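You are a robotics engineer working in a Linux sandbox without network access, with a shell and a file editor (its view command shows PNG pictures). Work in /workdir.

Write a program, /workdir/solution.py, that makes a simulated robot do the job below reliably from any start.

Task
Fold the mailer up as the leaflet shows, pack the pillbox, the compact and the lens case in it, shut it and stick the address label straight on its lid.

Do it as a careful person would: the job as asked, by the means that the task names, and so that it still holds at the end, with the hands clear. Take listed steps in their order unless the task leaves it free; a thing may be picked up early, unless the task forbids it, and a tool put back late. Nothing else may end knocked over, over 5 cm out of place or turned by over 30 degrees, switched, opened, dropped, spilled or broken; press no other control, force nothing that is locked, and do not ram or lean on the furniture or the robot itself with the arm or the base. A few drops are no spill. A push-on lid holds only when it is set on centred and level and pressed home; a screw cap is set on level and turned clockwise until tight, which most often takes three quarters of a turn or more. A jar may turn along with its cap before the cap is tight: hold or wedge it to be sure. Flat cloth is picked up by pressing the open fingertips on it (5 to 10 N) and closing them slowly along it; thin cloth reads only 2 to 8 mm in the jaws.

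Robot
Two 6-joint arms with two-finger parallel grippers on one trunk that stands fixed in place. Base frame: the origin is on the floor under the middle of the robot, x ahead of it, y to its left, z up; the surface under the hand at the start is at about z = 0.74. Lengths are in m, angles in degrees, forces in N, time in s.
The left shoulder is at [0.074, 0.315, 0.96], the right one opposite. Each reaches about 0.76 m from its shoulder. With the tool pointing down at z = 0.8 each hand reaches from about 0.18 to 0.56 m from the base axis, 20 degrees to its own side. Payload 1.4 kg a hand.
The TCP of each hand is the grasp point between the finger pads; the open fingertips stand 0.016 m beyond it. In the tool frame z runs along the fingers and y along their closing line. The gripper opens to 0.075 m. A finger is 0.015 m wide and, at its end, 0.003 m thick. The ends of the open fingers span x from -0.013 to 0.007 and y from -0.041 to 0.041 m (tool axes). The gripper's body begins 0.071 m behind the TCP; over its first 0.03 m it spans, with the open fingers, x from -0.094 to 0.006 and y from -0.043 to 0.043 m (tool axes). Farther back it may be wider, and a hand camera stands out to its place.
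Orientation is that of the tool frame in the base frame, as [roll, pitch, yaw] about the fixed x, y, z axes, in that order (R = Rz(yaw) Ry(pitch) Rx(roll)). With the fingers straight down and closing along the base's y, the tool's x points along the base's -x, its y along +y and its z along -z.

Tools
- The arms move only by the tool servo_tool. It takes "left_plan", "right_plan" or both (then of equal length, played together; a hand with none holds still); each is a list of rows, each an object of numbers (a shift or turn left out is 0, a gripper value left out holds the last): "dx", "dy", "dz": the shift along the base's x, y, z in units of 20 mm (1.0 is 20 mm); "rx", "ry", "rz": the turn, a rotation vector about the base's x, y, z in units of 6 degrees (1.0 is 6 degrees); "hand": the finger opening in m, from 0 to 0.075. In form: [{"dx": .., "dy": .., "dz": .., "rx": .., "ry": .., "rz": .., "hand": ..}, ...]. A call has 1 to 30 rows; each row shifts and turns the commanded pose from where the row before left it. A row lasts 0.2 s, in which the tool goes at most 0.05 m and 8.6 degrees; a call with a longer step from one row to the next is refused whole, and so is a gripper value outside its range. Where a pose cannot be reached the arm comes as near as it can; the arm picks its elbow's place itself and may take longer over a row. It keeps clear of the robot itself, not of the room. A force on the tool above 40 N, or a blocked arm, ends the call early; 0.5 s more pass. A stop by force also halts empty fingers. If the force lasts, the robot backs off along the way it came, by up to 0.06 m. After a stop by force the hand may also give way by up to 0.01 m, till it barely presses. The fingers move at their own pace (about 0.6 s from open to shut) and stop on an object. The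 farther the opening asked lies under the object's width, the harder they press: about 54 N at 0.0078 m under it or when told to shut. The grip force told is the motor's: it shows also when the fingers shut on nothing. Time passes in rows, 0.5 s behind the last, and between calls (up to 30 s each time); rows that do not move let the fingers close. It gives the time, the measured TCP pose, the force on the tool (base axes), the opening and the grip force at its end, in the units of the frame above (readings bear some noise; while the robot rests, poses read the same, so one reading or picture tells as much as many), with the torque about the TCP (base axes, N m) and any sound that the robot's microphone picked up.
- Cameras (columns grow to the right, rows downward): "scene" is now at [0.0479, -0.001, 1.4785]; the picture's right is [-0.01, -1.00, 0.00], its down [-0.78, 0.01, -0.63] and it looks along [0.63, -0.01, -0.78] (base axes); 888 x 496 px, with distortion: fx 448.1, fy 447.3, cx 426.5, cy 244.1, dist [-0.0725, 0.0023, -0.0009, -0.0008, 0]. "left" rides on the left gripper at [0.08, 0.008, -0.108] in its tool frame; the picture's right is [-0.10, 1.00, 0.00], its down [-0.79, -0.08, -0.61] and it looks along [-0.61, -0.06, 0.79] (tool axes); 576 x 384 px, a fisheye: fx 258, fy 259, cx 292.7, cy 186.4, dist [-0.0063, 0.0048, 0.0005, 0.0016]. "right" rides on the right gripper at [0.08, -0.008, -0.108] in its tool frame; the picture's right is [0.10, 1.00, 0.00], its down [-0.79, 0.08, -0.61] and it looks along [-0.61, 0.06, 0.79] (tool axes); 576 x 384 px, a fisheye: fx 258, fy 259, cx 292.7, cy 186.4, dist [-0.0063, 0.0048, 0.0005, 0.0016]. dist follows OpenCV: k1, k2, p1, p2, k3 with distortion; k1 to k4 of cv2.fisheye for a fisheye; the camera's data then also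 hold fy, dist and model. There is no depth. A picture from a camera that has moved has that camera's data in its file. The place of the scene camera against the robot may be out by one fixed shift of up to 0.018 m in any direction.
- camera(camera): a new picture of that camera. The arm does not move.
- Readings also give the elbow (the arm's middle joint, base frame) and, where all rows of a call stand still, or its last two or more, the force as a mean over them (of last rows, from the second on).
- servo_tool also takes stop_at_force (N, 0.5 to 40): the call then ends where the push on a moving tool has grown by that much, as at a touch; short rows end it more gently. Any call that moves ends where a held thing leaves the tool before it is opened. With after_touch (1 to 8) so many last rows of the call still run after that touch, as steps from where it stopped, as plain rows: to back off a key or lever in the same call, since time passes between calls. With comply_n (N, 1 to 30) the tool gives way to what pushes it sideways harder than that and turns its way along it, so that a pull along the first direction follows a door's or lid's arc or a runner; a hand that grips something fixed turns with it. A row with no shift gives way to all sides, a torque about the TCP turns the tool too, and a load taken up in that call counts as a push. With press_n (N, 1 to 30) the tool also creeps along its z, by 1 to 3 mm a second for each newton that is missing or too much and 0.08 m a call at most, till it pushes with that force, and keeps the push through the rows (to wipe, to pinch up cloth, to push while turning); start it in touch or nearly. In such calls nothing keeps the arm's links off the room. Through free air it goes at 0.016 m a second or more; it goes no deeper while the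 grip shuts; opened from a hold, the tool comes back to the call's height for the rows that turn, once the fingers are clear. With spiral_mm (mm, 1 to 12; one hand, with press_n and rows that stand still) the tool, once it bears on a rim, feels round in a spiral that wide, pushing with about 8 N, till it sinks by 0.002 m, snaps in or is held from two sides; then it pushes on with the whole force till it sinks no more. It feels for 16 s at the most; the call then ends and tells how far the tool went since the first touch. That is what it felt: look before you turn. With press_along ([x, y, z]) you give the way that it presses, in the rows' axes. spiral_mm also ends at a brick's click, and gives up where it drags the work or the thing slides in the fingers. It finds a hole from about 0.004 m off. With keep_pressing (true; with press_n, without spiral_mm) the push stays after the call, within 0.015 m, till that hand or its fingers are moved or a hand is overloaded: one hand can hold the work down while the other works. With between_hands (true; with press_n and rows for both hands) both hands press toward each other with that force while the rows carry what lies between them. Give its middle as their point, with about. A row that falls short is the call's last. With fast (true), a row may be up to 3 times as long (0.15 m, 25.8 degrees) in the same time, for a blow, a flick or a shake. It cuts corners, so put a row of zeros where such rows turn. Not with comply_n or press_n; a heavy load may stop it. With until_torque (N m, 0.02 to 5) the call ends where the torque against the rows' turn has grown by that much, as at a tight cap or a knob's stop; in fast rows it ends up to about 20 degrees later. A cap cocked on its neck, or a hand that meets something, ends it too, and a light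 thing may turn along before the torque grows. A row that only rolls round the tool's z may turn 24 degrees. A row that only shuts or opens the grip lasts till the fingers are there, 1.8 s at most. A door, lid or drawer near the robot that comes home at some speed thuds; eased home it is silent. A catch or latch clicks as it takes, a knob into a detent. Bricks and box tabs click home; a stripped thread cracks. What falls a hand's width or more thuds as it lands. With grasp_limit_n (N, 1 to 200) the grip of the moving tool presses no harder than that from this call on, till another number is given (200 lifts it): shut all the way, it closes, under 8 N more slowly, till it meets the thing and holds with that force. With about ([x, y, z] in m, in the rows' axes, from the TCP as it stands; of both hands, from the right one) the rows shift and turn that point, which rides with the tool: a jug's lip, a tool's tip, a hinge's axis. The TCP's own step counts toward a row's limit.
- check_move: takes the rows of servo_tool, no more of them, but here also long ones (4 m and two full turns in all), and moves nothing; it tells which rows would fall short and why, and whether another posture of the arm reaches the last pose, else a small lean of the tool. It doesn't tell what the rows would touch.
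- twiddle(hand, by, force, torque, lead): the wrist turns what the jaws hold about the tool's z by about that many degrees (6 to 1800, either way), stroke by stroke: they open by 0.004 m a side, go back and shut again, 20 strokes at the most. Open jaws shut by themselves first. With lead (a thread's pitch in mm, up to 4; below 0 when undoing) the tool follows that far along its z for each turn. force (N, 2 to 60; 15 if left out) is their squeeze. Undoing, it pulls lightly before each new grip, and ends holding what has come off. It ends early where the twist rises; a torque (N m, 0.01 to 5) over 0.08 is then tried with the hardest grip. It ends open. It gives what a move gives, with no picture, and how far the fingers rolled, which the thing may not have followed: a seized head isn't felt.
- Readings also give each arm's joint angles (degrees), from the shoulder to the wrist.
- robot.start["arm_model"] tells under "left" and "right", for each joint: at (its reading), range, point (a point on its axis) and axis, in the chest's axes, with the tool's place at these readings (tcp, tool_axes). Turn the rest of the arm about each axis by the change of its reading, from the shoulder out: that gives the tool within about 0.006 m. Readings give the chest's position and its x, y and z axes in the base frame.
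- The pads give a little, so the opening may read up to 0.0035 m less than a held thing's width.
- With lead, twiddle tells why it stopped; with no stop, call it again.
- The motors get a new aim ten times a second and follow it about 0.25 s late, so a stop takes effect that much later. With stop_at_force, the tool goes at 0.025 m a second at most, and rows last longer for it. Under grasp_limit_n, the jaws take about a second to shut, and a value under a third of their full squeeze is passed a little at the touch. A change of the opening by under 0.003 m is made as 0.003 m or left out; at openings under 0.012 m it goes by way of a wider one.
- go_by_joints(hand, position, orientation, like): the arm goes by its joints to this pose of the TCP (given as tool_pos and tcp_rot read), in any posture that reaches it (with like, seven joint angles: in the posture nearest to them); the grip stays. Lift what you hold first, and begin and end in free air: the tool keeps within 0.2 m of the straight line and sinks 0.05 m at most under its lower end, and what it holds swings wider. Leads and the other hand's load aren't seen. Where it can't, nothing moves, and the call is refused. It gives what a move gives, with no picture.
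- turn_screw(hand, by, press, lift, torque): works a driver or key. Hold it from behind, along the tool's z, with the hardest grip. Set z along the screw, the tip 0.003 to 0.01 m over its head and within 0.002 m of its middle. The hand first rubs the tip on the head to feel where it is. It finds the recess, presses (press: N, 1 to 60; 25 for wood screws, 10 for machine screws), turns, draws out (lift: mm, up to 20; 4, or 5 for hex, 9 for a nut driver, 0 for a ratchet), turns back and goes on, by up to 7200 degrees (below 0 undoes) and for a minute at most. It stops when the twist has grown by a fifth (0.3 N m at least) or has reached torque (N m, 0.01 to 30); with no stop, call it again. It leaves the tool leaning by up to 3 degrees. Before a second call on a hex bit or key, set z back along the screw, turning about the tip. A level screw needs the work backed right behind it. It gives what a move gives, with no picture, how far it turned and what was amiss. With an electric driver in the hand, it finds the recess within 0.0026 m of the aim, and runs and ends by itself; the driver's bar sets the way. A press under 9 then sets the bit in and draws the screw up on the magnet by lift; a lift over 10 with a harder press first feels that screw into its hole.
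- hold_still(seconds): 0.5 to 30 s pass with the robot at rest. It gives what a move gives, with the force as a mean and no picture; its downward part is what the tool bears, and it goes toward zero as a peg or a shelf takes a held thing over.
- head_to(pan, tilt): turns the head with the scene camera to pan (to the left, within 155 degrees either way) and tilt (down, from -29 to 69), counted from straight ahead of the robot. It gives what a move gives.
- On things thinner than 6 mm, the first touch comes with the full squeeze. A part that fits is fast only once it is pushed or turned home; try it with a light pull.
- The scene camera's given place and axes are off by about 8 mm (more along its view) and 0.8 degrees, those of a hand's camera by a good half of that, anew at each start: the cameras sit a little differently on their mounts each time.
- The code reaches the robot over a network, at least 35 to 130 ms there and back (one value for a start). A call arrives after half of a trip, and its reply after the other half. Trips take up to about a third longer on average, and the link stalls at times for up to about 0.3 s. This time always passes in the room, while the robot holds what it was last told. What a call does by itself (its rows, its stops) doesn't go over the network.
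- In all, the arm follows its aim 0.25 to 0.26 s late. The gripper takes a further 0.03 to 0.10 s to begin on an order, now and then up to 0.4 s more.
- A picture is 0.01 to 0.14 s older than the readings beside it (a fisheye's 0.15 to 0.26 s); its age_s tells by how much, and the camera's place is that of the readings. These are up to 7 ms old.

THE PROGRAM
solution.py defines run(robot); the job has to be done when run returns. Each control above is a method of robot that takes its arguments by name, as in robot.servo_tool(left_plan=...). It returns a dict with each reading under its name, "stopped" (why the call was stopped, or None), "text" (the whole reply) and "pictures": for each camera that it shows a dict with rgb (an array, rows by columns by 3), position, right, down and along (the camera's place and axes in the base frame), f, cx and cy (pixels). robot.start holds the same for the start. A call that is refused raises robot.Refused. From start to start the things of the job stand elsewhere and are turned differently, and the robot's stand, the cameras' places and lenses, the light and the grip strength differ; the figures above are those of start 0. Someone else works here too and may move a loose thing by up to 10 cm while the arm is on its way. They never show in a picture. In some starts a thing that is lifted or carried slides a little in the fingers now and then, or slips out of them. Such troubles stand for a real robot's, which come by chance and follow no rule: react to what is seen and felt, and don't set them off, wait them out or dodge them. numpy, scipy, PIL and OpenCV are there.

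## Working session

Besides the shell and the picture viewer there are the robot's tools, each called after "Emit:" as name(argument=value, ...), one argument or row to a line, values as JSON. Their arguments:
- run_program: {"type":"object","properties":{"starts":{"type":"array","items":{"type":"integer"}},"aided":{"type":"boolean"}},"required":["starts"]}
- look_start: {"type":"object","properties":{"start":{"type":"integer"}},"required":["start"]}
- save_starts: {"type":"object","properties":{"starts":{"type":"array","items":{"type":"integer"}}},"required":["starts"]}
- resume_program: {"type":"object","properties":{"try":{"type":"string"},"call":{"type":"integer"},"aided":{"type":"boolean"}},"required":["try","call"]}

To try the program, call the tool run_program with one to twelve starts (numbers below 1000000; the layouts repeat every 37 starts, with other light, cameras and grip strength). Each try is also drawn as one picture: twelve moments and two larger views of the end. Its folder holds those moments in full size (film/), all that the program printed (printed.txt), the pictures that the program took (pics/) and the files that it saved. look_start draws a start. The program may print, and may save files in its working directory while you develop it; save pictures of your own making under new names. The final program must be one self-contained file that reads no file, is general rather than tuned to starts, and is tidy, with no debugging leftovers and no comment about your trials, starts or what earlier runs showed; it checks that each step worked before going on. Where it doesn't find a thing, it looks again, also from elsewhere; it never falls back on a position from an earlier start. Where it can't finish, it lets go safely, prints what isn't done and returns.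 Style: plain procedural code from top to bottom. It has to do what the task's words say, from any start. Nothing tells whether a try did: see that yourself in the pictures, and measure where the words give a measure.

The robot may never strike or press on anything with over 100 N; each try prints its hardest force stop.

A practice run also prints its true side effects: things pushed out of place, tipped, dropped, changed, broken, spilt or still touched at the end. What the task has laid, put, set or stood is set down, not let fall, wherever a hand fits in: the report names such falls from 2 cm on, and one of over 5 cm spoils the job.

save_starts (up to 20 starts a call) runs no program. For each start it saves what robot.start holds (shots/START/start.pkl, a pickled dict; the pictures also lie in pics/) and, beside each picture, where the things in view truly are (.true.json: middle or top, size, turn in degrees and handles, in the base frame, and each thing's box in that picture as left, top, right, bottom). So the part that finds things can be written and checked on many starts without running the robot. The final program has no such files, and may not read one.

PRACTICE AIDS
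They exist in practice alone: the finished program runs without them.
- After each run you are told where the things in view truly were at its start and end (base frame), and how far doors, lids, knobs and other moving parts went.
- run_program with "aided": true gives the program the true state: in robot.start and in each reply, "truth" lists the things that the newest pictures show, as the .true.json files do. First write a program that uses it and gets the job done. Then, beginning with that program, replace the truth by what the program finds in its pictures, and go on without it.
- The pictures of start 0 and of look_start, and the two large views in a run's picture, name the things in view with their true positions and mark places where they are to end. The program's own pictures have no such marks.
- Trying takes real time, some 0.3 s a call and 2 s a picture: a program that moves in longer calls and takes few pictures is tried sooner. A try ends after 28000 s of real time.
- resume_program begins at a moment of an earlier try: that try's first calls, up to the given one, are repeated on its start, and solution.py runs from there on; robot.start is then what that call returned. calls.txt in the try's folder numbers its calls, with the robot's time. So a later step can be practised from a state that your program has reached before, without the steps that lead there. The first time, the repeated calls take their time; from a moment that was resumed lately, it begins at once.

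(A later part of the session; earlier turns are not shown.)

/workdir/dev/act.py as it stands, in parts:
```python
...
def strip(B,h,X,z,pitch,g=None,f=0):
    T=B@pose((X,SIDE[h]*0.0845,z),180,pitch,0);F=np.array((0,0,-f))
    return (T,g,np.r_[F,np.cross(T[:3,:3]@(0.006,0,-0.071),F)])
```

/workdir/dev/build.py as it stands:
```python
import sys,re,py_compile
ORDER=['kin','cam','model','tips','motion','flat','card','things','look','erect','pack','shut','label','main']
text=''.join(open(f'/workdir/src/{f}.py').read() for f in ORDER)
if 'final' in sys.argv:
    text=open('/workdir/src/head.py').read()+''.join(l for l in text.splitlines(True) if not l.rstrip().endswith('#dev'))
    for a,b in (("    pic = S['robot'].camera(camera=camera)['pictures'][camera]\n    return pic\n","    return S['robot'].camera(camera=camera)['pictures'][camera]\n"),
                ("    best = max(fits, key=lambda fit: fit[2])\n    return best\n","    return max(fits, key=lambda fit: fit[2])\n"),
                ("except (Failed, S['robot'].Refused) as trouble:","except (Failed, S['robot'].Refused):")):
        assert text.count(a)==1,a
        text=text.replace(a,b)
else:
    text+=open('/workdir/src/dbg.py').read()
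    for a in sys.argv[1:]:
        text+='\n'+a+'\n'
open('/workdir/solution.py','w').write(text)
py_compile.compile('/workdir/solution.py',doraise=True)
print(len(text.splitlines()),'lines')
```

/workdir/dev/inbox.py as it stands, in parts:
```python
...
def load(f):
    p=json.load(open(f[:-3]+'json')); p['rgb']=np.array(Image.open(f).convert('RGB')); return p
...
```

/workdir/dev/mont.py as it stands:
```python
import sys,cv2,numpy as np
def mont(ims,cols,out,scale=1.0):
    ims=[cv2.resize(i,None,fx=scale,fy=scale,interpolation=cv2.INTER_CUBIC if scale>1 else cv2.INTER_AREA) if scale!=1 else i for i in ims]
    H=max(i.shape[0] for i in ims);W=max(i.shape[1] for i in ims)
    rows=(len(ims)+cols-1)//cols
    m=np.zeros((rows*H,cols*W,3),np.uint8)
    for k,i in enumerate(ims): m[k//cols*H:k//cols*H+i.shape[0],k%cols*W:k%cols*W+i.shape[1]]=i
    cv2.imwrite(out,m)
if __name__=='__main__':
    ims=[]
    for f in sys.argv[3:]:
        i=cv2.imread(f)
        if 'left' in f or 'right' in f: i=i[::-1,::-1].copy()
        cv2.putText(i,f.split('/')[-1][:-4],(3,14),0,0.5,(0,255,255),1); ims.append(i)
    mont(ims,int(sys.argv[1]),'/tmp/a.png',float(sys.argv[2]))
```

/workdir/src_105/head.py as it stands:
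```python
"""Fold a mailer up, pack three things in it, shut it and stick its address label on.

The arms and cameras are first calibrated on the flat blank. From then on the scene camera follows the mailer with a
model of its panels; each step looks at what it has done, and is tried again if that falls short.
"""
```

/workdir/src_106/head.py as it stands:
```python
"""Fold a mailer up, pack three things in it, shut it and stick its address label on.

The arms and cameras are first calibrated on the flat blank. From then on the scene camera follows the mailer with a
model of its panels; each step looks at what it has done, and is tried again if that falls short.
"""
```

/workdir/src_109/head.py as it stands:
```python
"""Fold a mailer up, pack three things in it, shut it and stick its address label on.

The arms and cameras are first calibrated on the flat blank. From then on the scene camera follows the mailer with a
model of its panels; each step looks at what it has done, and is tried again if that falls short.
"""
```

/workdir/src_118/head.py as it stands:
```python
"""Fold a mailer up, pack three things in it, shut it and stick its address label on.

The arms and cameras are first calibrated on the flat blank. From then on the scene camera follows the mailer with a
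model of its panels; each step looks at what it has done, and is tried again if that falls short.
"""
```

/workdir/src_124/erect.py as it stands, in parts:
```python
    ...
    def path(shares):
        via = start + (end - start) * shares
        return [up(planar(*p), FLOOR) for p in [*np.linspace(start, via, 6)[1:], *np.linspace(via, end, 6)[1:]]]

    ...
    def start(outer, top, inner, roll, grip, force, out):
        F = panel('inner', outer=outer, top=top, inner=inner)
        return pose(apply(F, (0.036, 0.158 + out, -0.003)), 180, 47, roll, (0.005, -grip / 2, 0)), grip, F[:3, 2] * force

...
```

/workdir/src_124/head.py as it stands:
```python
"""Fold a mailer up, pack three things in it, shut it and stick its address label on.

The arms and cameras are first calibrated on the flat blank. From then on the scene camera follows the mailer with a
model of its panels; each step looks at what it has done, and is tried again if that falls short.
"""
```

```bash
cd /workdir && cat src/motion.py && cat src/dbg.py
```

```text
# The joints are springs behind dry friction: how stiff they are, and how far they trail their aim
# when they go down and when they go up.
STIFF = np.array([80.0, 80.0, 80.0, 10.0, 10.0, 10.0])
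TRAIL = np.radians([[-0.38, -2.1, -1.1, -1.35, -0.95, -0.72], [0.38, 1.5, 0.75, 1.1, 0.9, 0.72]])
PLAY = np.radians([0.25, 0.05, 0.0, 0.1, 0.2, 0.08])
MOST_BIAS = np.radians([1.2, 1.5, 1.2, 5, 5, 3])
TIP = 0.016
WIDE = 0.075
NO_PUSH = np.zeros(6)

S = {}


class Failed(Exception):
    """A step could not be done."""


def begin(robot):
    S.clear()
    S.update(robot=robot, reply=robot.start, heard=0, astray=set(), fallen=set())
    if robot.start['t'] > 1: return  #dev
    for hand in SIDE:
        T = read_pose(robot.start, hand)
        mount = inv(T) @ cam_pose(robot.start['pictures'][hand])
        S[hand] = dict(aim=T, want=ik(hand, T)[0], way=np.zeros(6), push=NO_PUSH, trail=TRAIL.copy(),
                       grip=min(robot.start[hand + '_gripper_width'], WIDE), offset=np.zeros(6), play=PLAY.copy(),
                       bias=np.zeros(6), mount=mount, eye=mount)


def jacobian(hand, q):
    L = links(hand, q)
    axes = [T[:3, a] for T, a in zip(L, (2, 1, 1, 1, 0, 2))]
    return np.array([np.r_[np.cross(a, L[-1][:3, 3] - T[:3, 3]), a] for a, T in zip(axes, L)]).T


def motor_angles(hand):
    return ik(hand, read_pose(S['reply'], hand))[0]


def joints(hand):
    """The true joint angles, as far as they are known."""
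    H = S[hand]
    return motor_angles(hand) + H['offset'] - H['play'] * H['way']


def to_tip(T):
    return T @ frame(None, (0, 0, TIP))


def tip_ik(hand, T):
    return ik(hand, T @ frame(None, (0, 0, -TIP)))


def where(hand):
    """Pose of the point between the fingertips."""
    return to_tip(fk(hand, joints(hand)))


def angles_for(hand, T):
    """Joint angles for a fingertip pose; where that is only just within reach or not quite, the hand leans a little."""
    def leant(turn):
        return frame(rotmat(turn) @ T[:3, :3], T[:3, 3])

    for _ in range(30):
        q, margin = tip_ik(hand, T)
        if margin > 0.04:
            return q
        T = leant(0.008 * unit([tip_ik(hand, leant(axis))[1] - margin + 1e-9 for axis in 0.002 * np.eye(3)]))
    if margin < -0.02:
        note('REACH', hand, np.degrees(q), T[:3, 3] * 1000)  #dev
        raise Failed('a place is out of the %s hand\'s reach' % hand)
    return q


def wanted(hand):
    return to_tip(fk(hand, S[hand]['want']))


def wrench(push):
    """A force, or a force and a torque, as six numbers."""
    return np.r_[push, 0, 0, 0][:6]


def send(rows, again=True, **options):
    """rows: hand -> list of (joint angles, opening, push). The aim leads by the friction and the push."""
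    aims = {}
    for hand, path in rows.items():
        H = S[hand]
        aims[hand] = [(H['aim'], H['grip'])]
        for q, grip, push in path:
            H['way'] = np.clip(H['way'] + (q - H['want']) / np.radians(0.06), -1, 1)
            lead = H['trail'].mean(0) + H['way'] * (np.diff(H['trail'], axis=0)[0] / 2 + H['play'])
            lead = lead + jacobian(hand, q).T @ push / STIFF + H['bias'] - H['offset']
            H['aim'] = fk(hand, np.clip(q + lead, Q_LOW + 0.005, Q_HIGH - 0.005))
            H['want'], H['grip'], H['push'] = q, grip, push
            aims[hand].append((H['aim'], grip))
        clearance(hand, path)  #dev
    done, now = 0, {hand: a.pop(0)[0] for hand, a in aims.items()}
    while done < len(path):
        plans, owner = {hand + '_plan': [] for hand in rows}, []
        for k in range(done, len(path)):
            steps = {hand: row_between(now[hand], a[k][0]) for hand, a in aims.items()}
            size = np.array([list(row.values()) for row in steps.values()])
            parts = int(max(np.linalg.norm(size[:, :3], axis=1).max() / 2.4,
                            np.linalg.norm(size[:, 3:], axis=1).max() / 1.38)) + 1
            if owner and len(owner) + parts > 30:
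                break
            owner += [k] * parts
            for hand, row in steps.items():
                opening = float(np.clip(aims[hand][k][1], 0, WIDE))
                plans[hand + '_plan'] += [dict({n: v / parts for n, v in row.items()}, hand=opening)] * parts
                now[hand] = aims[hand][k][0]
        reply = S['reply'] = S['robot'].servo_tool(**plans, **options)
        said(reply)  #dev
        S['heard'] += 'click' in reply['text']
        if 'out of reach' in reply['text']:
            S['astray'] |= set(rows)
            shortfalls = re.findall(r'short by ([\d.]+) m', reply['text'])
            if 'would meet' in reply['text'] or any(float(m) > 0.002 for m in shortfalls):
                for hand in rows:
                    S[hand]['aim'] = read_pose(reply, hand)
                raise Failed('an arm could not get where it had to')
            # A hand that falls short only in its turn goes on from the turn that it has.
            for hand in rows:
                if hand + ' hand out of reach' in reply['text']:
                    now[hand] = frame(read_pose(reply, hand)[:3, :3], now[hand][:3, 3])
        done = owner[-1] + 1
        if reply['stopped']:
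            # A stop sets the aims of both hands back to where they are.
            for hand in SIDE:
                S[hand]['aim'] = now[hand] = read_pose(reply, hand)
            row = re.search(r'row (\d+)', reply['stopped'])
            go_on = 'held thing' in reply['stopped'] and row
            if not go_on:
                for hand in rows:
                    S[hand].update(way=np.zeros(6), push=NO_PUSH, bias=np.zeros(6))
                    S[hand]['want'] = joints(hand)
            for hand in SIDE:
                if hand not in rows and again:
                    send({hand: [(S[hand]['want'], S[hand]['grip'], S[hand]['push'])] * 2}, again=False)
            if not go_on:
                return False
            done = owner[int(row.group(1)) - 1]
    for hand in rows:
        S[hand]['aim'] = now[hand]
    return True


def move(speed=0.12, rest=1, options=None, **paths):
    """Lead the fingertips through their paths together. A path is a pose or a list of poses, each alone or
    as (pose, opening, push), where None keeps what was; paths of several poses keep step with each other."""
    count = max(len(p) if isinstance(p, list) else 1 for p in paths.values())
    keys = {}
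    for hand, path in paths.items():
        H = S[hand]
        keys[hand] = [(wanted(hand), H['grip'], H['push'])]
        for key in path if isinstance(path, list) else [path]:
            key = (key + (None,) * 2)[:3] if isinstance(key, tuple) else (key, None, None)
            keys[hand].append(tuple(old if new is None else new for old, new in zip(keys[hand][-1], key)))
        keys[hand] += [keys[hand][-1]] * (count + 1 - len(keys[hand]))
    rows = {hand: [] for hand in paths}
    for k in range(count):
        n = 1
        for key in keys.values():
            A, B = key[k][0], key[k + 1][0]
            way = max(np.linalg.norm(B[:3, 3] - A[:3, 3]), 0.2 * np.linalg.norm(rotvec(B[:3, :3] @ A[:3, :3].T)))
            n = max(n, math.ceil(way / (0.2 * speed) - 0.01))
        for hand, key in keys.items():
            (A, g0, f0), (B, g1, f1) = key[k], key[k + 1]
            for i in range(1, n + 1):
                s = i / n
                rows[hand].append((angles_for(hand, blend(A, B, s)), g0 + (g1 - g0) * s, wrench(f0) * (1 - s) + wrench(f1) * s))
    for path in rows.values():
        path += [path[-1]] * rest
    return send(rows, **(options or {}))


def settle(*hands, within=0.001, tries=4):
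    """In free air: learn the friction from what is missing, and close the gap."""
    for _ in range(tries):
        rows = {}
        for hand in hands:
            H = S[hand]
            gap = H['want'] - joints(hand)
            miss = jacobian(hand, H['want']) @ gap
            if np.linalg.norm(miss[:3]) < within and np.linalg.norm(miss[3:]) < 10 * within:
                continue
            for j in np.nonzero(np.abs(gap) > np.radians(0.05))[0]:
                if abs(H['way'][j]) > 0.9:
                    k = int(H['way'][j] > 0)
                    H['trail'][k, j] = np.clip(H['trail'][k, j] + 0.75 * gap[j], TRAIL[k, j] - 0.017, TRAIL[k, j] + 0.017)
                if gap[j] * H['way'][j] > 0 or abs(gap[j]) > np.radians(0.15):
                    H['way'][j] = np.sign(gap[j])
            rows[hand] = [(H['want'], H['grip'], H['push'])] * 2
        if not rows:
            return
        send(rows)


def make_up(hand, gain=0.7):
    """Under load: add what the joints fell short by to their lead. Gives how far the fingertips are off."""
    H = S[hand]
    gap = H['want'] - joints(hand)
    H['bias'] = np.clip(H['bias'] + gain * gap, -MOST_BIAS, MOST_BIAS)
    return np.linalg.norm(where(hand)[:3, 3] - wanted(hand)[:3, 3])


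def unload(hand):
    S[hand].update(bias=np.zeros(6), push=NO_PUSH)


def stay(hand, rows=3, grip=None, **options):
    """Keep the hand where it is for some rows, with another opening if one is given."""
    H = S[hand]
    send({hand: [(H['want'], H['grip'] if grip is None else grip, H['push'])] * rows}, **options)


def relax(hand, grip):
    """Take all load off the hand where it has got to, then open it."""
    unload(hand)
    S[hand].update(way=np.zeros(6))
    S[hand].update(want=joints(hand))
    stay(hand)
    stay(hand, 3, grip, grasp_limit_n=200)


def wait(seconds):
    S['reply'] = S['robot'].hold_still(seconds=seconds)


def width(hand):
    return S['reply'][hand + '_gripper_width']


def squeeze(hand):
    """Shut the jaws hard, and wait until they press."""
    for _ in range(5):
        if S['reply'][hand + '_grip_force'] < 25 or S[hand]['grip'] > 0:
            stay(hand, 3, 0.0, grasp_limit_n=200)


def clamp(hand, what):
    """Shut the jaws, and see that they hold a layer of card."""
    squeeze(hand)
    note('clamped', what, width(hand), S['reply'][hand + '_grip_force'])  #dev
    if not 0.0008 < width(hand) < 0.006:
        raise Failed(what + ' was missed')


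def reach_margin(hand, poses):
    return min(tip_ik(hand, T)[1] for T in poses)


def passable(hand, poses):
    """Whether the arm can go through the poses without meeting the robot."""
    H = S[hand]
    aims = [H['aim']] + [fk(hand, tip_ik(hand, T)[0] + H['trail'].mean(0) - H['offset']) for T in poses]
    text = S['robot'].check_move(**{hand + '_plan': [row_between(A, B) for A, B in zip(aims, aims[1:])]})['text']
    note('CHECK', text[:400].replace('\n', ' / '))  #dev
    return 'short by' not in text


def aim_at(hand, T):
    """In free air: go to a pose by the joints, whatever the arm was told before."""
    H, q = S[hand], tip_ik(hand, T)[0]
    aim = fk(hand, q + H['trail'].mean(0) - H['offset'])
    S['reply'] = S['robot'].go_by_joints(hand=hand, position=aim[:3, 3].tolist(),
                                         orientation=Rot.from_matrix(aim[:3, :3]).as_euler('xyz', degrees=True).tolist())
    H.update(aim=aim, want=q, way=np.zeros(6))
    S['astray'].discard(hand)


def park(*hands):
    """Bring the hands out of the scene camera's view of the table; where they meet something, by a higher way."""
    for hand in hands:
        unload(hand)
    places = {hand: pose((0.3, 0.4 * SIDE[hand], 1.03), 180, 25) for hand in hands}
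    if not move(0.2, **places) and not move(**{hand: [up(wanted(hand), 0.06), places[hand]] for hand in hands}):
        raise Failed('a hand met something on its way back')
    for hand in S['astray'] & set(hands):
        aim_at(hand, wanted(hand))


def picture(camera):
    pic = S['robot'].camera(camera=camera)['pictures'][camera]
    keep(camera, pic)  #dev
    return pic


def eye_of(hand):
    return fk(hand, joints(hand)) @ S[hand]['eye']


import pickle, glob, os, time
np.set_printoptions(precision=1, suppress=True, linewidth=200)
LOG, SEEN, DEV = [], {}, dict(truth=None, shift=np.zeros(3), calls=0, stop=None, peek=True)
SHORT = {'front wall': 'front', 'back wall': 'back', 'lid': 'lid', 'tuck flap': 'tuck'}
for _s in SIDE:
    for _a, _b in (('front ear', 'front ear'), ('back ear', 'back ear'), ('lid wing', 'wing'), ('outer wall', 'outer'), ('wall top', 'top'), ('inner wall', 'inner')):
        SHORT[_s + ' ' + _a] = _s + ' ' + _b


def tiny(name):
    return ''.join(w[0] for w in name.split()) if ' ' in name else name


class Spy:
    def __init__(self, robot):
        self.robot, self.start, self.Refused = robot, robot.start, robot.Refused

    def __getattr__(self, name):
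        def call(**k):
            r = getattr(self.robot, name)(**k)
            DEV['calls'] += 1
            DEV['t'] = r.get('t', DEV.get('t', 0))
            if name == 'camera':
                DEV['truth'] = r.get('truth')
            return r
        return call


def note(*a):
    with open('log.txt', 'a') as f:
        print('%d/%.0f' % (DEV['calls'], DEV.get('t', 0)), *a, file=f)


def state():
    return pickle.loads(pickle.dumps({k: v for k, v in S.items() if k not in ('robot', 'reply')}))


def true_pose(name):
    for t in DEV['truth'] or []:
        if t['name'] == name:
            return frame(rz(math.radians(t['yaw'] + 90 * (name in ('mailer', 'address label')))), t['centre']), t['tilt']
    return None, None


def true_angles():
    return {SHORT[t['name'][7:]]: t['now'] for t in DEV['truth'] or [] if t['name'][7:] in SHORT and 'now' in t}


def keep(camera, pic, tag=''):
    small = dict(pic, rgb=cv2.imencode('.png', pic['rgb'])[1])
    LOG.append(dict(cam=camera, tag=tag, pic=small, r={k: v for k, v in S['reply'].items() if k not in ('pictures', 'text', 'truth')},
                    S=state(), truth=DEV['truth'], shift=DEV['shift'], call=DEV['calls']))
    out = ['%s=%.0f' % (tiny(k), v) for k, v in true_angles().items() if abs(v - SEEN.get(k, 0)) > 2.5 and not SEEN.update({k: v})]
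    T, tilt = true_pose('mailer')
    if T is not None:
        w = np.r_[T[:2, 3] * 1000, (yaw_of(T) + 90) % 180 - 90, tilt]
        if np.abs(w - SEEN.get('box', 0)).max() > 1.5:
            SEEN['box'] = w
            out.append('box %.0f %.0f %.0f tilt %.0f' % tuple(w))
    if tag and 'box' in S:
        for name in ('address label',):
            L, tilt = true_pose(name)
            if L is not None and T is not None and L[1, 3] > T[1, 3] - 0.1:
                D = inv(T) @ L
                out.append('label %s yaw %.0f tilt %d' % (D[:3, 3] * 1000, (yaw_of(D) + 90) % 180 - 90, tilt))
    if out or tag:
        note('  pic', len(LOG) - 1, camera, tag, '|', *out)


def peek(tag, camera='scene'):
    if DEV['peek']:
        keep(camera, S['robot'].camera(camera=camera)['pictures'][camera], tag)


def calibrated():
    T, _ = true_pose('mailer')
    if T is not None:
        DEV['shift'] = (S['box'] - T)[:3, 3] * (1, 1, 0)
        note('shift', DEV['shift'] * 1000, 'yaw %.1f' % ((yaw_of(inv(T) @ S['box']) + 90) % 180 - 90))


def miss(T, name):
    G, _ = true_pose(name)
    if G is None:
        return ''
    return 'err %s %.0f' % ((T[:2, 3] - G[:2, 3] - DEV['shift'][:2]) * 1000, (yaw_of(inv(G) @ T) + 90) % 180 - 90)


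def looked(B, found, free, fit, near):
    A = true_angles()
    note('look', len(LOG) - 1, 'q', *['%.2f' % q for q in near], miss(B, 'mailer'), *['%s=%.0f(%s)' % (tiny(k), found[k], '%.0f' % A[k] if k in A else '') for k in free])


def spotted(name, T, score):
    note('spot', name, '%.2f' % score, T[:3, 3] * 1000, '%.0f' % yaw_of(T), miss(T, {'label': 'address label', 'board': 'lost property board'}.get(name, name)))


def said(r):
    for l in r['text'].split('\n'):
        if l.strip() and not l.startswith(('left_', 'right_', 't:', 'chest', 'head')) and 'joints allow' not in l and 'stops so far' not in l:
            note('SAID', l[:200])


def tell(tag, hand, camera=None):
    A = {}
    if DEV['peek']:
        c = camera or hand
        pic = S['robot'].camera(camera=c)['pictures'][c]
        A = true_angles()
        SEEN.update(A)
        keep(c, pic)
        LOG[-1]['tag'] = tag
    r, B = S['reply'], inv(S['box'])
    D = where(hand) @ inv(wanted(hand))
    keys = DEV.get('show') or [hand + k for k in (' outer', ' top', ' inner')]
    note('>>', len(LOG) - 1, tag, hand, 'at', (B @ where(hand))[:3, 3] * 1000, 'off', B[:3, :3] @ (where(hand) - wanted(hand))[:3, 3] * 1000, 'rot', B[:3, :3] @ np.degrees(rotvec(D[:3, :3])), 'Fz', r[hand + '_ft_force'][2], 'g', r[hand + '_gripper_width'], r[hand + '_grip_force'], [A.get(k) for k in keys])


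def checkpoint(name):
    S['reply'] = S['robot'].hold_still(seconds=0.5)
    pickle.dump((name, state(), DEV, SEEN, S['reply']['t'], S['reply']['left_tool_pos']), open('state_%d.pkl' % DEV['calls'], 'wb'))
    pickle.dump(LOG, open('log.pkl', 'wb'))
    note('=====', name, time.strftime('%H:%M:%S'))
    if name == DEV['stop']:
        finish()
        raise SystemExit


def resume(robot, steps):
    S['robot'] = Spy(robot)
    if robot.start['t'] < 1:
        return steps
    for f in [f for p in (DEV['from'] if isinstance(DEV['from'], list) else [DEV['from']]) for f in glob.glob('/workdir/runs/%s*/state_%d.pkl' % p)]:
        name, old, dev, seen, t, pos = pickle.load(open(f, 'rb'))
        if abs(t - robot.start['t']) < 5 and np.abs(np.subtract(pos, robot.start['left_tool_pos'])).max() < 0.003:
            S.update(old)
            S.setdefault('astray', set())
            S['angles'].update({'back': 90, 'lid': 0} if name.startswith(('folding the left wing', 'folding the right wing')) else {})
            S.setdefault('place', (0.42, work_place()) if 'label' in S else None)
            DEV.update(shift=dev['shift'], calls=dev['calls'])
            SEEN.update(seen)
            note('resumed', f)
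            return steps[[s[0] for s in steps].index(name):]
    raise SystemExit('no state')


def finish():
    peek('end')
    note('END', time.strftime('%H:%M:%S'))
    pickle.dump(LOG, open('log.pkl', 'wb'))


def clearance(hand, path):
    if hand == 'right' and 'label' in S and 'board' in S:
        best = []
        for q, _, _ in path:
            T = to_tip(fk(hand, q))
            for k, (p, r) in enumerate((((0.085, 0, -0.125), 0.018), ((0, 0, 0), 0.003), ((-0.094, 0.043, -0.087), 0), ((-0.094, -0.043, -0.087), 0), ((0.006, 0.043, -0.087), 0), ((0.006, -0.043, -0.087), 0))):
                p = apply(T, p)
                best.append((round(1000 * (max(room(p)[1], p[2] - 0.815) - r)), k))
        if min(best)[0] < 8:
            note('NEAR FEEDER', min(best))
```

```bash
cd /workdir && python3 dev/build.py "DEV['stop']='packing the pillbox'"
```

```text
2314 lines
```

Emit:
run_program(
  starts=[1210],
  aided=true,
)

```text
start 1210: the program ran to its end; ended at 859 s after 475 calls; force stops 0; side effects: none; picture: runs/125_start1210/film.png
truly, at the start (base frame, m): mailer middle [0.43, 0.071, 0.741], turned -126.0 degrees; pillbox middle [0.371, 0.472, 0.759], turned 72.0 degrees; mailer inside top [0.433, 0.068, 0.743], turned -126.0 degrees; compact middle [0.447, 0.447, 0.758], turned 72.0 degrees; lens case middle [0.523, 0.423, 0.758], turned 72.0 degrees; address label middle [0.488, -0.301, 0.815], turned -100.0 degrees; lost property board middle [0.452, 0.446, 0.745], turned 72.0 degrees; mailer right front ear middle [0.295, 0.032, 0.741], turned to -0.0 degrees (shut 90.0, open 0.0); mailer right inner wall middle [0.319, -0.083, 0.741], turned to 0.0 degrees (shut 90.0, open 0.0); mailer right wall top middle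 [0.339, -0.055, 0.741], turned to 0.0 degrees (shut 90.0, open 0.0); mailer right outer wall middle [0.36, -0.027, 0.741], turned to -0.0 degrees (shut 90.0, open 0.0); mailer right back ear middle [0.436, -0.069, 0.741], turned to 0.0 degrees (shut 90.0, open 0.0); mailer left front ear middle [0.424, 0.21, 0.741], turned to -0.0 degrees (shut 90.0, open 0.0); mailer front wall middle [0.359, 0.122, 0.741], turned to 0.0 degrees (shut 90.0, open 0.0); mailer back wall middle [0.501, 0.019, 0.741], turned to -0.0 degrees (shut 90.0, open 0.0); mailer left inner wall middle [0.54, 0.224, 0.741], turned to 0.0 degrees (shut 90.0, open 0.0)
truly, at the end (base frame, m): mailer middle [0.428, 0.054, 0.741], turned -89.0 degrees; pillbox middle [0.371, 0.472, 0.759], turned 72.0 degrees; mailer inside top [0.432, 0.054, 0.743], turned -89.0 degrees; compact middle [0.447, 0.447, 0.758], turned 72.0 degrees; lens case middle [0.523, 0.423, 0.758], turned 72.0 degrees; address label middle [0.488, -0.301, 0.815], turned -100.0 degrees; lost property board middle [0.452, 0.446, 0.745], turned 72.0 degrees; mailer left lid wing middle [0.483, 0.155, 0.86], turned to -0.7 degrees (shut 90.0, open 0.0); label feeder middle [0.525, -0.307, 0.777], turned -100.0 degrees; mailer left wall top middle [0.426, 0.139, 0.805], turned to 87.1 degrees (shut 90.0, open 0.0); mailer left front ear middle [0.394, 0.138, 0.772], turned to 89.5 degrees (shut 90.0, open 0.0); mailer left outer wall middle [0.426, 0.142, 0.773], turned to 89.6 degrees (shut 90.0, open 0.0); mailer left inner wall middle [0.426, 0.135, 0.774], turned to 92.2 degrees (shut 90.0, open 0.0); mailer tuck flap middle [0.486, 0.055, 0.942], turned to 0.1 degrees (shut 90.0, open 0.0); mailer lid middle [0.485, 0.055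, 0.859], turned to -1.0 degrees (shut 90.0, open 0.0); mailer right lid wing middle [0.487, -0.045, 0.86], turned to 0.9 degrees (shut 90.0, open 0.0)
truly, parts that move: mailer right front ear turns from 90 (shut) to 0 (open) degrees: -0 at the start, -72.9 to 167 on the way, 89.5 at the end; mailer right inner wall turns from 90 (shut) to 0 (open) degrees: 0 at the start, 0 to 128.6 on the way, 92.8 at the end; mailer right wall top turns from 90 (shut) to 0 (open) degrees: 0 at the start, -0.2 to 88.5 on the way, 86.6 at the end; mailer right outer wall turns from 90 (shut) to 0 (open) degrees: -0 at the start, -2.2 to 90.4 on the way, 89.6 at the end; mailer right back ear turns from 90 (shut) to 0 (open) degrees: 0 at the start, 0 to 161.4 on the way, 89.5 at the end; mailer left front ear turns from 90 (shut) to 0 (open) degrees: -0 at the start, -72.9 to 168.5 on the way, 89.5 at the end; mailer front wall turns from 90 (shut) to 0 (open) degrees: 0 at the start, -39 to 159.5 on the way, 88.2 at the end; mailer back wall turns from 90 (shut) to 0 (open) degrees: -0 at the start, -0 to 137.4 on the way, 90 at the end
```

```bash
cd /workdir && grep -n "=====" runs/125_start1210/log.txt && sed -n '/locking the right side wall/,/locking the left/p' runs/125_start1210/log.txt | cut -c1-220
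```

```text
1:1/1 ===== finding the blank 00:01:26
9:54/94 ===== finding the board and the feeder 00:02:37
12:58/98 ===== laying the blank square 00:02:42
22:79/138 ===== raising the back wall 00:03:24
51:167/320 ===== raising the front wall 00:07:21
54:189/366 ===== lifting the right side 00:08:01
62:228/447 ===== lifting the left side 00:09:14
70:266/526 ===== folding the left ears in 00:10:21
86:314/595 ===== folding the right ears in 00:11:35
102:364/665 ===== locking the right side wall 00:12:51
125:418/763 ===== locking the left side wall 00:15:14
147:474/858 ===== packing the pillbox 00:17:51
364/665 ===== locking the right side wall 00:12:51
370/675 clamped an ear 0.0021 52.1
372/678   pic 67 scene  | back=89 box 422 51 1 tilt 0
372/678 look 67 q 0.58 err [-0.8  0.1] 1
378/690 shut to 0.0021 52.9
378/690 clamped a flap 0.0021 52.9
386/703   pic 68 scene  | box 420 52 1 tilt 0
386/703 >> 68 before right at [  38.7 -191.    69.6] off [-0.7 -0.1  0.1] rot [ 0.1  0.1 -0.2] Fz -5.1 g 0.0601 0.1 [None, 0.7, 43.1]
387/711 SAID stopped in row 30 (right hand): the held thing left the tool; the commanded pose is now the measured one
389/716 SAID stopped in row 5 (right hand): the held thing left the tool; the commanded pose is now the measured one
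392/718 >> 69 astride right at [ 35.7 -80.6  27.7] off [4.7 3.9 6.7] rot [ 0.5 -2.7 -1.3] Fz 4.4 g 0.0146 2.1 [90.4, 50.1, 121.5]
394/720   pic 70 right  | box 420 54 1 tilt 0
394/720 >> 70 creased right at [ 33.9 -80.8  20.7] off [0.9 3.7 7.7] rot [-0.1 -1.8 -0.8] Fz 19.1 g 0.0139 1.8 [90.1, 57.4, 116.4]
397/726 narrow 0.0099 0.0101 7.9
400/730   pic 71 right  | box 422 54 3 tilt 0
400/730 >> 71 press 14 right at [ 37.4 -79.5  17.1] off [-3.6  5.3  6.1] rot [-0.3  0.2  1.1] Fz 22.8 g 0.0094 5.5 [90.4, 69.2, 110.8]
401/733 SAID heard: click, click
402/733 >> 72 press 20 right at [ 37.4 -79.7  15.2] off [-3.6  5.7  4.2] rot [-1.  -0.3  1.2] Fz 27.9 g 0.0099 7.8 [90.4, 79.8, 100.5]
406/739 >> 73 press 23 right at [ 35.6 -73.3  12.4] off [-5.4 11.2  1.4] rot [ 1.2 -0.3  0.9] Fz 27.7 g 0.0218 1.3 [90.4, 88.5, 91.7]
408/742 >> 74 press 26 right at [ 32.4 -75.3   7.2] off [-8.6  9.2 -3.8] rot [0.8 0.4 1. ] Fz 28.3 g 0.0218 1.3 [90.4, 88.3, 91.7]
412/748 >> 75 left right at [ 19.1 -80.3 102.4] off [-1.9  4.2 -1.6] rot [ 0.1 -0.1  0.1] Fz -5.1 g 0.0445 0.1 [89.6, 87.7, 91.7]
417/757   pic 76 scene  | box 422 49 3 tilt 0
417/757 look 76 q 0.54 0.44 0.40 err [-1.6 -0.2] -0 ro=88() back=89() lid=0(-1)
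418/763 ===== locking the left side wall 00:15:14
```

View /workdir/runs/124_start1210/film.png

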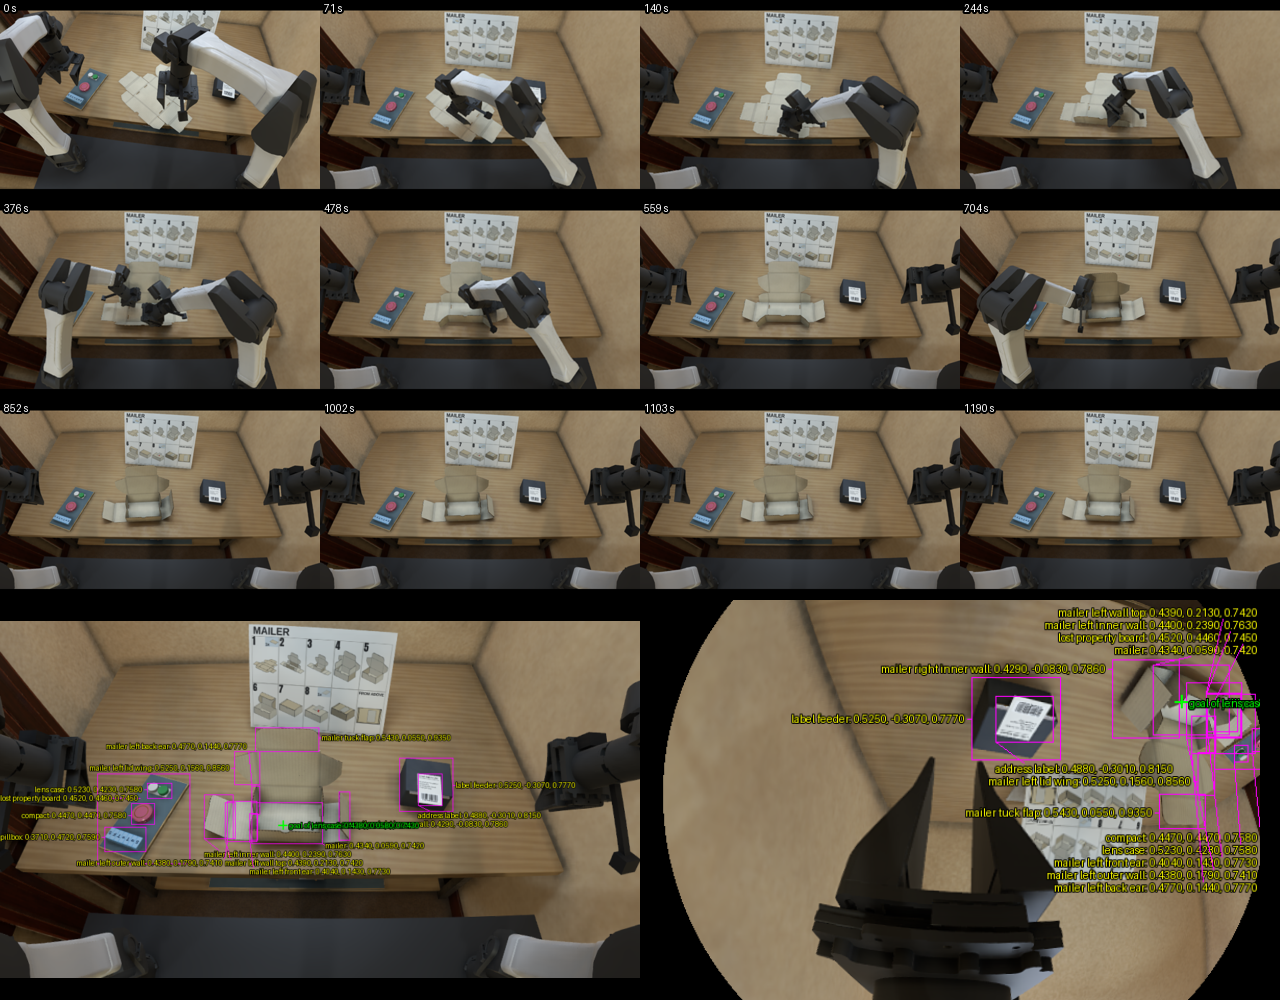

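```bash
cd /workdir && grep -H " before \(right\|left\) " runs/{08,09,10,11,12}*/log.txt | awk -F: '{print $1, $2}' | sed -E 's/runs\/([0-9]+_start[0-9]+)[^ ]* .* before (right|left) .*(\[[^][]*\])$/\1 \2 \3/' | sort -t[ -k2 -n | head -150 | column -c 200; python3 - <<'E'
import pickle,cv2,numpy as np,sys
sys.path.append('/workdir/dev')
from mont import mont
L=pickle.load(open('/workdir/runs/125_start1210/log.pkl','rb'))
ims=[]
for k,e in enumerate(L):
    if e['tag']=='before':
        i=cv2.imdecode(e['pic']['rgb'],1)[...,::-1][150:390,250:610]
        ims.append(cv2.resize(i,None,fx=2.2,fy=2.2,interpolation=cv2.INTER_CUBIC))
        print(k,[(t['name'],t.get('now'),t['centre']) for t in e['truth'] if 'wall' in t['name']])
mont(ims,2,'/tmp/a.png',1.0)
E
```

```text
68 [('mailer left outer wall', 0.2, [0.419, 0.172, 0.742]), ('mailer right inner wall', 43.1, [0.422, -0.095, 0.815]), ('mailer right wall top', 0.7, [0.422, -0.088, 0.783]), ('mailer left wall top', 1.2, [0.419, 0.207, 0.742]), ('mailer left inner wall', 41.8, [0.418, 0.233, 0.763]), ('mailer back wall', 89.8, [0.477, 0.053, 0.773])]
78 [('mailer right inner wall', 92.7, [0.427, -0.026, 0.774]), ('mailer right outer wall', 89.6, [0.428, -0.032, 0.773]), ('mailer right wall top', 87.7, [0.428, -0.03, 0.805]), ('mailer left inner wall', 37.3, [0.418, 0.205, 0.821]), ('mailer left wall top', 0.5, [0.418, 0.196, 0.789]), ('mailer back wall', 90.0, [0.481, 0.058, 0.775]), ('mailer left outer wall', 38.4, [0.42, 0.169, 0.767])]bash: column: command not found
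```

View /tmp/a.png

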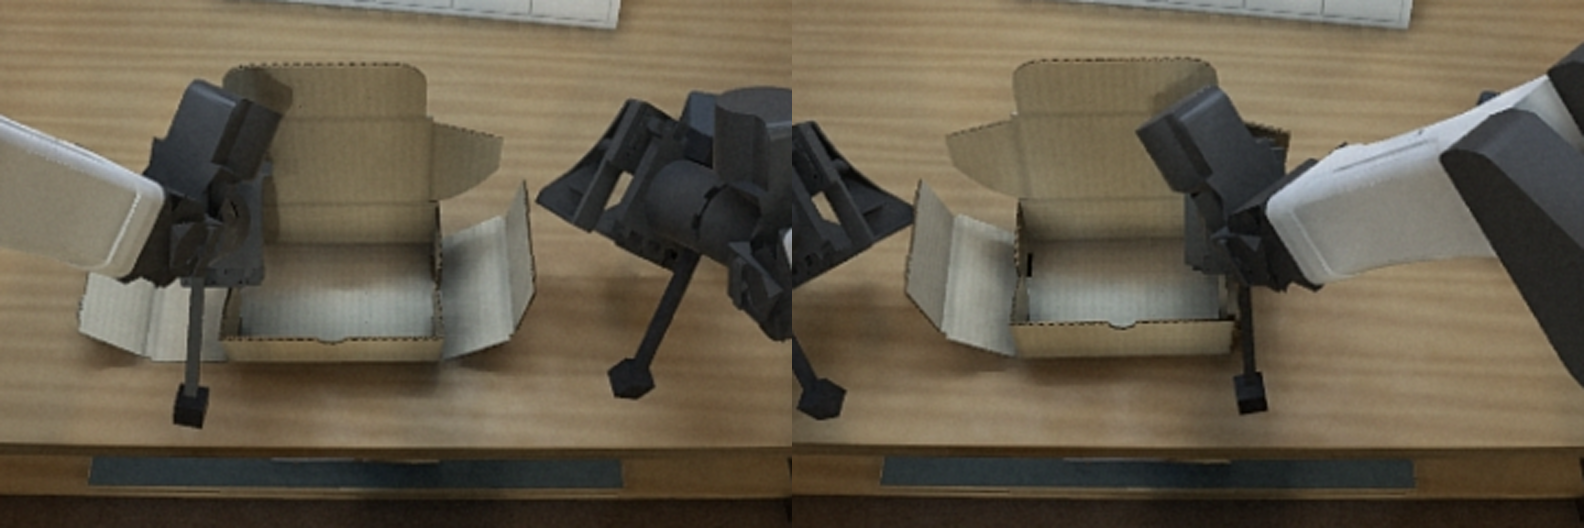

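```bash
cd /workdir && python3 - <<'E'
import glob,re,math
rows=[]
for f in sorted(glob.glob('runs/*/log.txt')):
    n=int(f.split('/')[1].split('_')[0])
    if n<70: continue
    for l in open(f):
        m=re.search(r' before (left|right) .*\[([^\[\]]*)\]$',l.strip())
        if m:
            v=eval('['+m.group(2)+']')
            if None in v: 
                continue
            o,t,i=map(math.radians,v)
            y=0.088+0.063*math.cos(o)+0.007*math.cos(o+t)+0.063*math.cos(o+t+i)
            z=0.063*math.sin(o)+0.007*math.sin(o+t)+0.063*math.sin(o+t+i)
            rows.append((round(y*1000),round(z*1000),f.split('/')[1],m.group(1),v))
rows.sort(reverse=True)
print(len(rows))
for r in rows[:22]+rows[len(rows)//2:len(rows)//2+3]+rows[-8:]: print(r)
E
grep -n "def pose" -A12 src/*.py; sed -n 1,50p src/model.py
```

```text
62
(159, 103, '105_start164', 'left', [36.8, 0.5, 38.8])
(159, 103, '105_start160', 'left', [36.1, 1.4, 39.6])
(159, 87, '098_start140', 'left', [19.6, 4.6, 61.2])
(158, 105, '125_start1210', 'left', [38.4, 0.5, 37.3])
(158, 103, '104_start149', 'left', [36.7, 1.0, 39.5])
(158, 102, '098_start141', 'left', [35.2, 0.4, 42.9])
(158, 89, '104_start115', 'left', [21.4, 4.7, 59.3])
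(157, 104, '104_start157', 'left', [37.4, 0.3, 39.6])
(157, 104, '104_start150', 'left', [37.4, 0.4, 40.2])
(157, 104, '098_start137', 'left', [37.6, 0.4, 39.8])
(156, 106, '104_start111', 'right', [39.1, 0.2, 38.2])
(156, 105, '108_start1143', 'left', [37.9, 0.2, 40.0])
(156, 105, '108_start1137', 'left', [37.7, 0.3, 40.5])
(156, 105, '105_start169', 'left', [38.0, 0.1, 40.3])
(156, 105, '105_start167', 'left', [38.2, 0.4, 39.3])
(156, 105, '104_start117', 'left', [38.0, 1.1, 39.1])
(156, 105, '104_start111', 'left', [37.7, 0.4, 40.2])
(156, 105, '098_start139', 'left', [37.6, 0.5, 40.5])
(156, 104, '104_start155', 'left', [37.5, 0.6, 40.5])
(156, 104, '104_start122', 'left', [37.0, 0.5, 41.6])
(156, 103, '105_start163', 'left', [36.3, 0.5, 42.2])
(156, 103, '098_start145', 'left', [36.2, 0.7, 42.5])
(154, 105, '105_start161', 'left', [37.5, 0.7, 42.5])
(154, 105, '104_start156', 'left', [38.0, 0.5, 41.7])
(154, 105, '098_start140', 'right', [37.9, 0.4, 41.4])
(152, 106, '098_start135', 'right', [38.9, 0.7, 42.0])
(152, 105, '108_start1140', 'right', [37.7, 0.9, 43.3])
(152, 105, '105_start170', 'right', [37.8, 0.8, 43.6])
(152, 105, '092_start125', 'right', [37.9, 0.7, 43.7])
(151, 106, '104_start156', 'right', [38.1, 1.0, 43.2])
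(151, 105, '105_start160', 'right', [37.4, 1.1, 44.4])
(151, 105, '098_start138', 'right', [37.8, 0.8, 43.9])
(146, 106, '098_start141', 'right', [38.4, 0.6, 47.8])
src/kin.py:118:def pose(p, heading, pitch=0, roll=0, point=(0, 0, 0)):
src/kin.py-119-    """A hand pose with its point at p. heading: where the camera's side faces; the wrist leans to that side by
src/kin.py-120-    pitch and to the tool's +y by roll (degrees)."""
src/kin.py-121-    R = rz(math.radians(heading)) @ rx(math.radians(180 + roll)) @ ry(-math.radians(pitch))
src/kin.py-122-    return frame(R, np.asarray(p, float) - R @ point)
src/kin.py-123-
src/kin.py-124-
src/kin.py-125-def planar(x, y, yaw=0):
src/kin.py-126-    return frame(rz(math.radians(yaw)), (x, y, 0))
src/kin.py-127-
src/kin.py-128-
src/kin.py-129-def yaw_of(T):
src/kin.py-130-    return math.degrees(math.atan2(T[1, 0], T[0, 0]))


# The mailer's own axes: origin in the middle of its floor, x toward the lid, y to the left, z up.
CARD = 0.003


def mirrored(half):
    return half + [(x, -y) for x, y in half[::-1] if y]


def make_panels():
    """Name -> (parent, point on the crease, direction from the crease into the panel, outline)."""
    notch = [(-0.1195 + 0.011 * math.sin(a), 0.011 * math.cos(a)) for a in np.radians([0, 30, 60, 90])]
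    notch[-1] = (notch[-1][0], 0)
    corner = [(0.268 + 0.02 * math.sin(a), 0.054 + 0.02 * math.cos(a)) for a in np.radians([0, 30, 60, 90])]
    P = {'floor': (None, (0, 0), (1, 0), mirrored([(-0.0565, 0.088), (0.0565, 0.088)])),
         'front': ('floor', (-0.0565, 0), (-1, 0), mirrored([(-0.0565, 0.085), (-0.1195, 0.085)] + notch)),
         'back': ('floor', (0.0565, 0), (1, 0), mirrored([(0.0565, 0.085), (0.1195, 0.085)])),
         'lid': ('back', (0.1195, 0), (1, 0), mirrored([(0.1195, 0.077), (0.229, 0.077)])),
         'tuck': ('lid', (0.229, 0), (1, 0), mirrored([(0.229, 0.074)] + corner))}
    ear = [(0.060, 0.085), (0.060, 0.136), (0.063, 0.140), (0.1035, 0.140), (0.116, 0.113), (0.1175, 0.085)]
    wing = [(0.122, 0.077), (0.128, 0.097), (0.143, 0.1145), (0.171, 0.133), (0.205, 0.133), (0.223, 0.077)]
    for name, s in SIDE.items():
        def put(part, parent, y, outline):
            P[name + ' ' + part] = (parent, (0, s * y), (0, s), [(a, s * b) for a, b in outline])
        put('front ear', 'front', 0.085, [(-x, y) for x, y in ear])
        put('back ear', 'back', 0.085, ear)
        put('wing', 'lid', 0.077, wing)
        put('outer', 'floor', 0.088, [(-0.058, 0.088), (-0.058, 0.1513), (0.058, 0.1513), (0.058, 0.088)])
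        put('top', name + ' outer', 0.1513, [(-0.054, 0.1513), (-0.054, 0.158), (0.054, 0.158), (0.054, 0.1513)])
        put('inner', name + ' top', 0.158, [(-0.054, 0.158), (-0.052, 0.2215), (0.052, 0.2215), (0.054, 0.158)])
    return P


PANELS = make_panels()


def panel_frames(angles):
    """For each panel, the map from the flat blank to the folded one; angles in degrees."""
    F = {}
    for name, (parent, point, out, _) in PANELS.items():
        if parent is None:
            F[name] = np.eye(4)
            continue
        R = rotmat(np.array([out[1], -out[0], 0.0]) * math.radians(angles.get(name, 0.0)))
        p = np.array([point[0], point[1], 0.0])
        F[name] = F[parent] @ frame(R, p - R @ p)
    return F
```

```bash
cd /workdir && for t in 098_start140 104_start115; do echo $t; sed -n '/locking the left side wall/,/packing the pillbox/p' runs/$t/log.txt | cut -c1-190 | head -24; done; python3 - <<'E'
import glob,re
for f in sorted(glob.glob('/workdir/runs/*/log.txt')):
    n=int(f.split('/')[3].split('_')[0])
    if n<70: continue
    for l in open(f):
        m=re.search(r' before (left|right) .*\[([^\[\]]*)\]$',l.strip())
        if m:
            v=eval('['+m.group(2)+']')
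            if v[2] is not None and (v[2]>50 or v[2]<35) : print(f.split('/')[3],m.group(1),v)
        if 'roll over' in l or 'not locked' in l: print(f,l.strip())
E
grep -h " before right " runs/{08,09,10,11,12}*/log.txt | wc -l
```

```text
098_start140
411/742 ===== locking the left side wall 08:03:09
418/753   pic 75 scene  | front=88
418/753 look 75 q 0.44 err [-0.4 -0. ] -2
423/763 shut to 0.0022 53.1
423/763 clamped a flap 0.0022 53.1
432/777   pic 76 scene  | box 432 40 -1 tilt 0
432/777 >> 76 before left at [ 38.1 190.9  68.3] off [-1.3  0.  -1.1] rot [-0.1  0.5  0. ] Fz 4.0 g 0.0601 0.0 [19.6, 4.6, 61.2]
435/785 >> 77 astride left at [41.4 82.9 40.3] off [10.4 -1.6 19.3] rot [-0.5 -4.2  1.3] Fz 16.4 g 0.0156 11.6 [90.5, 29.8, 132.9]
436/787 SAID stopped in row 7 (left hand): the held thing left the tool; the commanded pose is now the measured one
439/790 >> 78 creased left at [44.7 84.4 22.1] off [11.7 -0.1  9.1] rot [ 0.4 -3.   0.9] Fz 18.5 g 0.0139 2.5 [90.4, 49.0, 123.8]
442/794 narrow 0.0099 0.0106 5.8
444/797 narrow 0.0096 0.0103 6.0
446/800 SAID stopped in row 1 (left hand): the held thing left the tool; the commanded pose is now the measured one
449/803   pic 79 left  | box 432 38 1 tilt 0
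449/803 >> 79 press 14 left at [44.7 84.9 17.5] off [3.7 0.  6.5] rot [ 0.3  0.3 -0.9] Fz 24.1 g 0.0081 52.9 [90.4, 58.7, 120.8]
452/808 narrow 0.0096 0.0103 5.8
454/811 SAID heard: click, click
454/811 SAID stopped in row 6 (left hand): the held thing left the tool; the commanded pose is now the measured one
457/814 >> 80 press 14 left at [44.8 83.9 16.4] off [ 3.8 -0.9  5.4] rot [ 0.8 -1.   0.1] Fz 20.9 g 0.0099 2.5 [90.4, 84.8, 95.6]
461/820 >> 81 press 23 left at [39.3 79.7 11. ] off [-1.7 -4.8 -0. ] rot [-1.6 -0.1  0.2] Fz 29.5 g 0.0222 2.3 [90.4, 87.3, 93.0]
463/823 >> 82 press 26 left at [38.2 80.4 10.1] off [-2.8 -4.1 -0.9] rot [-1.6  0.   0.1] Fz 32.7 g 0.022 2.3 [90.4, 87.0, 93.0]
467/829 >> 83 left left at [ 26.1  80.3 111.8] off [ 5.1 -4.2  7.8] rot [-1.5 -0.7  0.4] Fz -5.7 g 0.0447 0.1 [89.6, 86.3, 93.0]
472/837 look 84 q 0.48 0.42 0.43 err [-0.1  0. ] -1 lo=89(90) back=89() lid=0()
473/844 ===== packing the pillbox 08:06:46
104_start115
417/769 ===== locking the left side wall 12:24:25
425/781   pic 76 scene  | front=88 lbe=90
425/781 look 76 q 0.60 err [-2.9  1.4] -2
431/792 shut to 0.0021 53.9
431/792 clamped a flap 0.0021 53.9
440/806   pic 77 scene  | box 442 -67 -1 tilt 0
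440/806 >> 77 before left at [ 37.5 189.9  69. ] off [-2.  -1.  -0.4] rot [0.1 0.4 0. ] Fz -4.9 g 0.0598 0.1 [21.4, 4.7, 59.3]
443/815 >> 78 astride left at [43.5 82.5 45.2] off [12.5 -2.  24.2] rot [-0.1 -3.7  1.7] Fz 15.0 g 0.0156 18.1 [90.5, 23.1, 135.8]
444/818 SAID stopped in row 8 (left hand): the held thing left the tool; the commanded pose is now the measured one
447/820 >> 79 creased left at [45.7 84.2 21.5] off [12.7 -0.3  8.5] rot [ 0.1 -2.7  0.9] Fz 14.5 g 0.0125 1.7 [90.4, 53.9, 121.6]
450/826 SAID stopped in row 4 (left hand): the held thing left the tool; the commanded pose is now the measured one
452/828 narrow 0.0099 0.0094 5.3
455/832 >> 80 press 14 left at [42.8 84.2 18. ] off [ 1.8 -0.6  7. ] rot [ 0.5 -0.6  0.2] Fz 17.7 g 0.0094 4.8 [90.4, 63.6, 116.1]
456/834 SAID heard: click, click
457/834 >> 81 press 20 left at [43.1 84.9 16. ] off [ 2.1 -0.5  5. ] rot [ 0.9 -1.3  0.5] Fz 22.6 g 0.0099 7.4 [90.4, 79.8, 100.5]
461/841 >> 82 press 23 left at [40.8 79.9 14.3] off [-0.2 -4.6  3.3] rot [-1.2 -0.8  0.6] Fz 24.4 g 0.0218 0.5 [90.4, 88.3, 92.0]
463/844 >> 83 press 26 left at [38.9 80.5 10.1] off [-2.1 -4.  -0.9] rot [-1.4  0.   0.3] Fz 26.9 g 0.0218 0.8 [90.4, 88.2, 92.0]
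467/850 >> 84 left left at [ 26.4  80.8 114.9] off [ 5.4 -3.7 10.9] rot [-0.9 -1.7  0.8] Fz -5.0 g 0.0447 0.0 [89.6, 87.3, 92.0]
472/858 look 85 q 0.55 0.49 0.51 err [-1.4  1.6] -1 lo=88() back=90() lid=0(-1)
473/865 ===== packing the pillbox 12:28:44
/workdir/runs/073_start37/log.txt 338/673 TROUBLE the left side wall has not locked
/workdir/runs/073_start40/log.txt 377/770 TROUBLE the left side wall has not locked
/workdir/runs/075_start39/log.txt 334/642 TROUBLE the right side wall has not locked
/workdir/runs/075_start39/log.txt 391/717 TROUBLE the right side wall has not locked
/workdir/runs/075_start39/log.txt 448/794 TROUBLE the right side wall has not locked
/workdir/runs/080_start48/log.txt 444/853 TROUBLE the left side wall has not locked
/workdir/runs/083_start69/log.txt 450/784 TROUBLE the right side wall has not locked
098_start140 left [19.6, 4.6, 61.2]
104_start115 left [21.4, 4.7, 59.3]
56
```

```bash
cd /workdir && cat > solution.py <<'E'
def run(robot):
    for c in ('scene', 'right'):
        r = robot.camera(camera=c)
        print([(t['name'], t.get('now')) for t in r['truth'] if 'right' in t['name']])
    print(robot.start['right_tool_pos'], robot.start['right_gripper_width'])
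E
```

```text
(no output)
```

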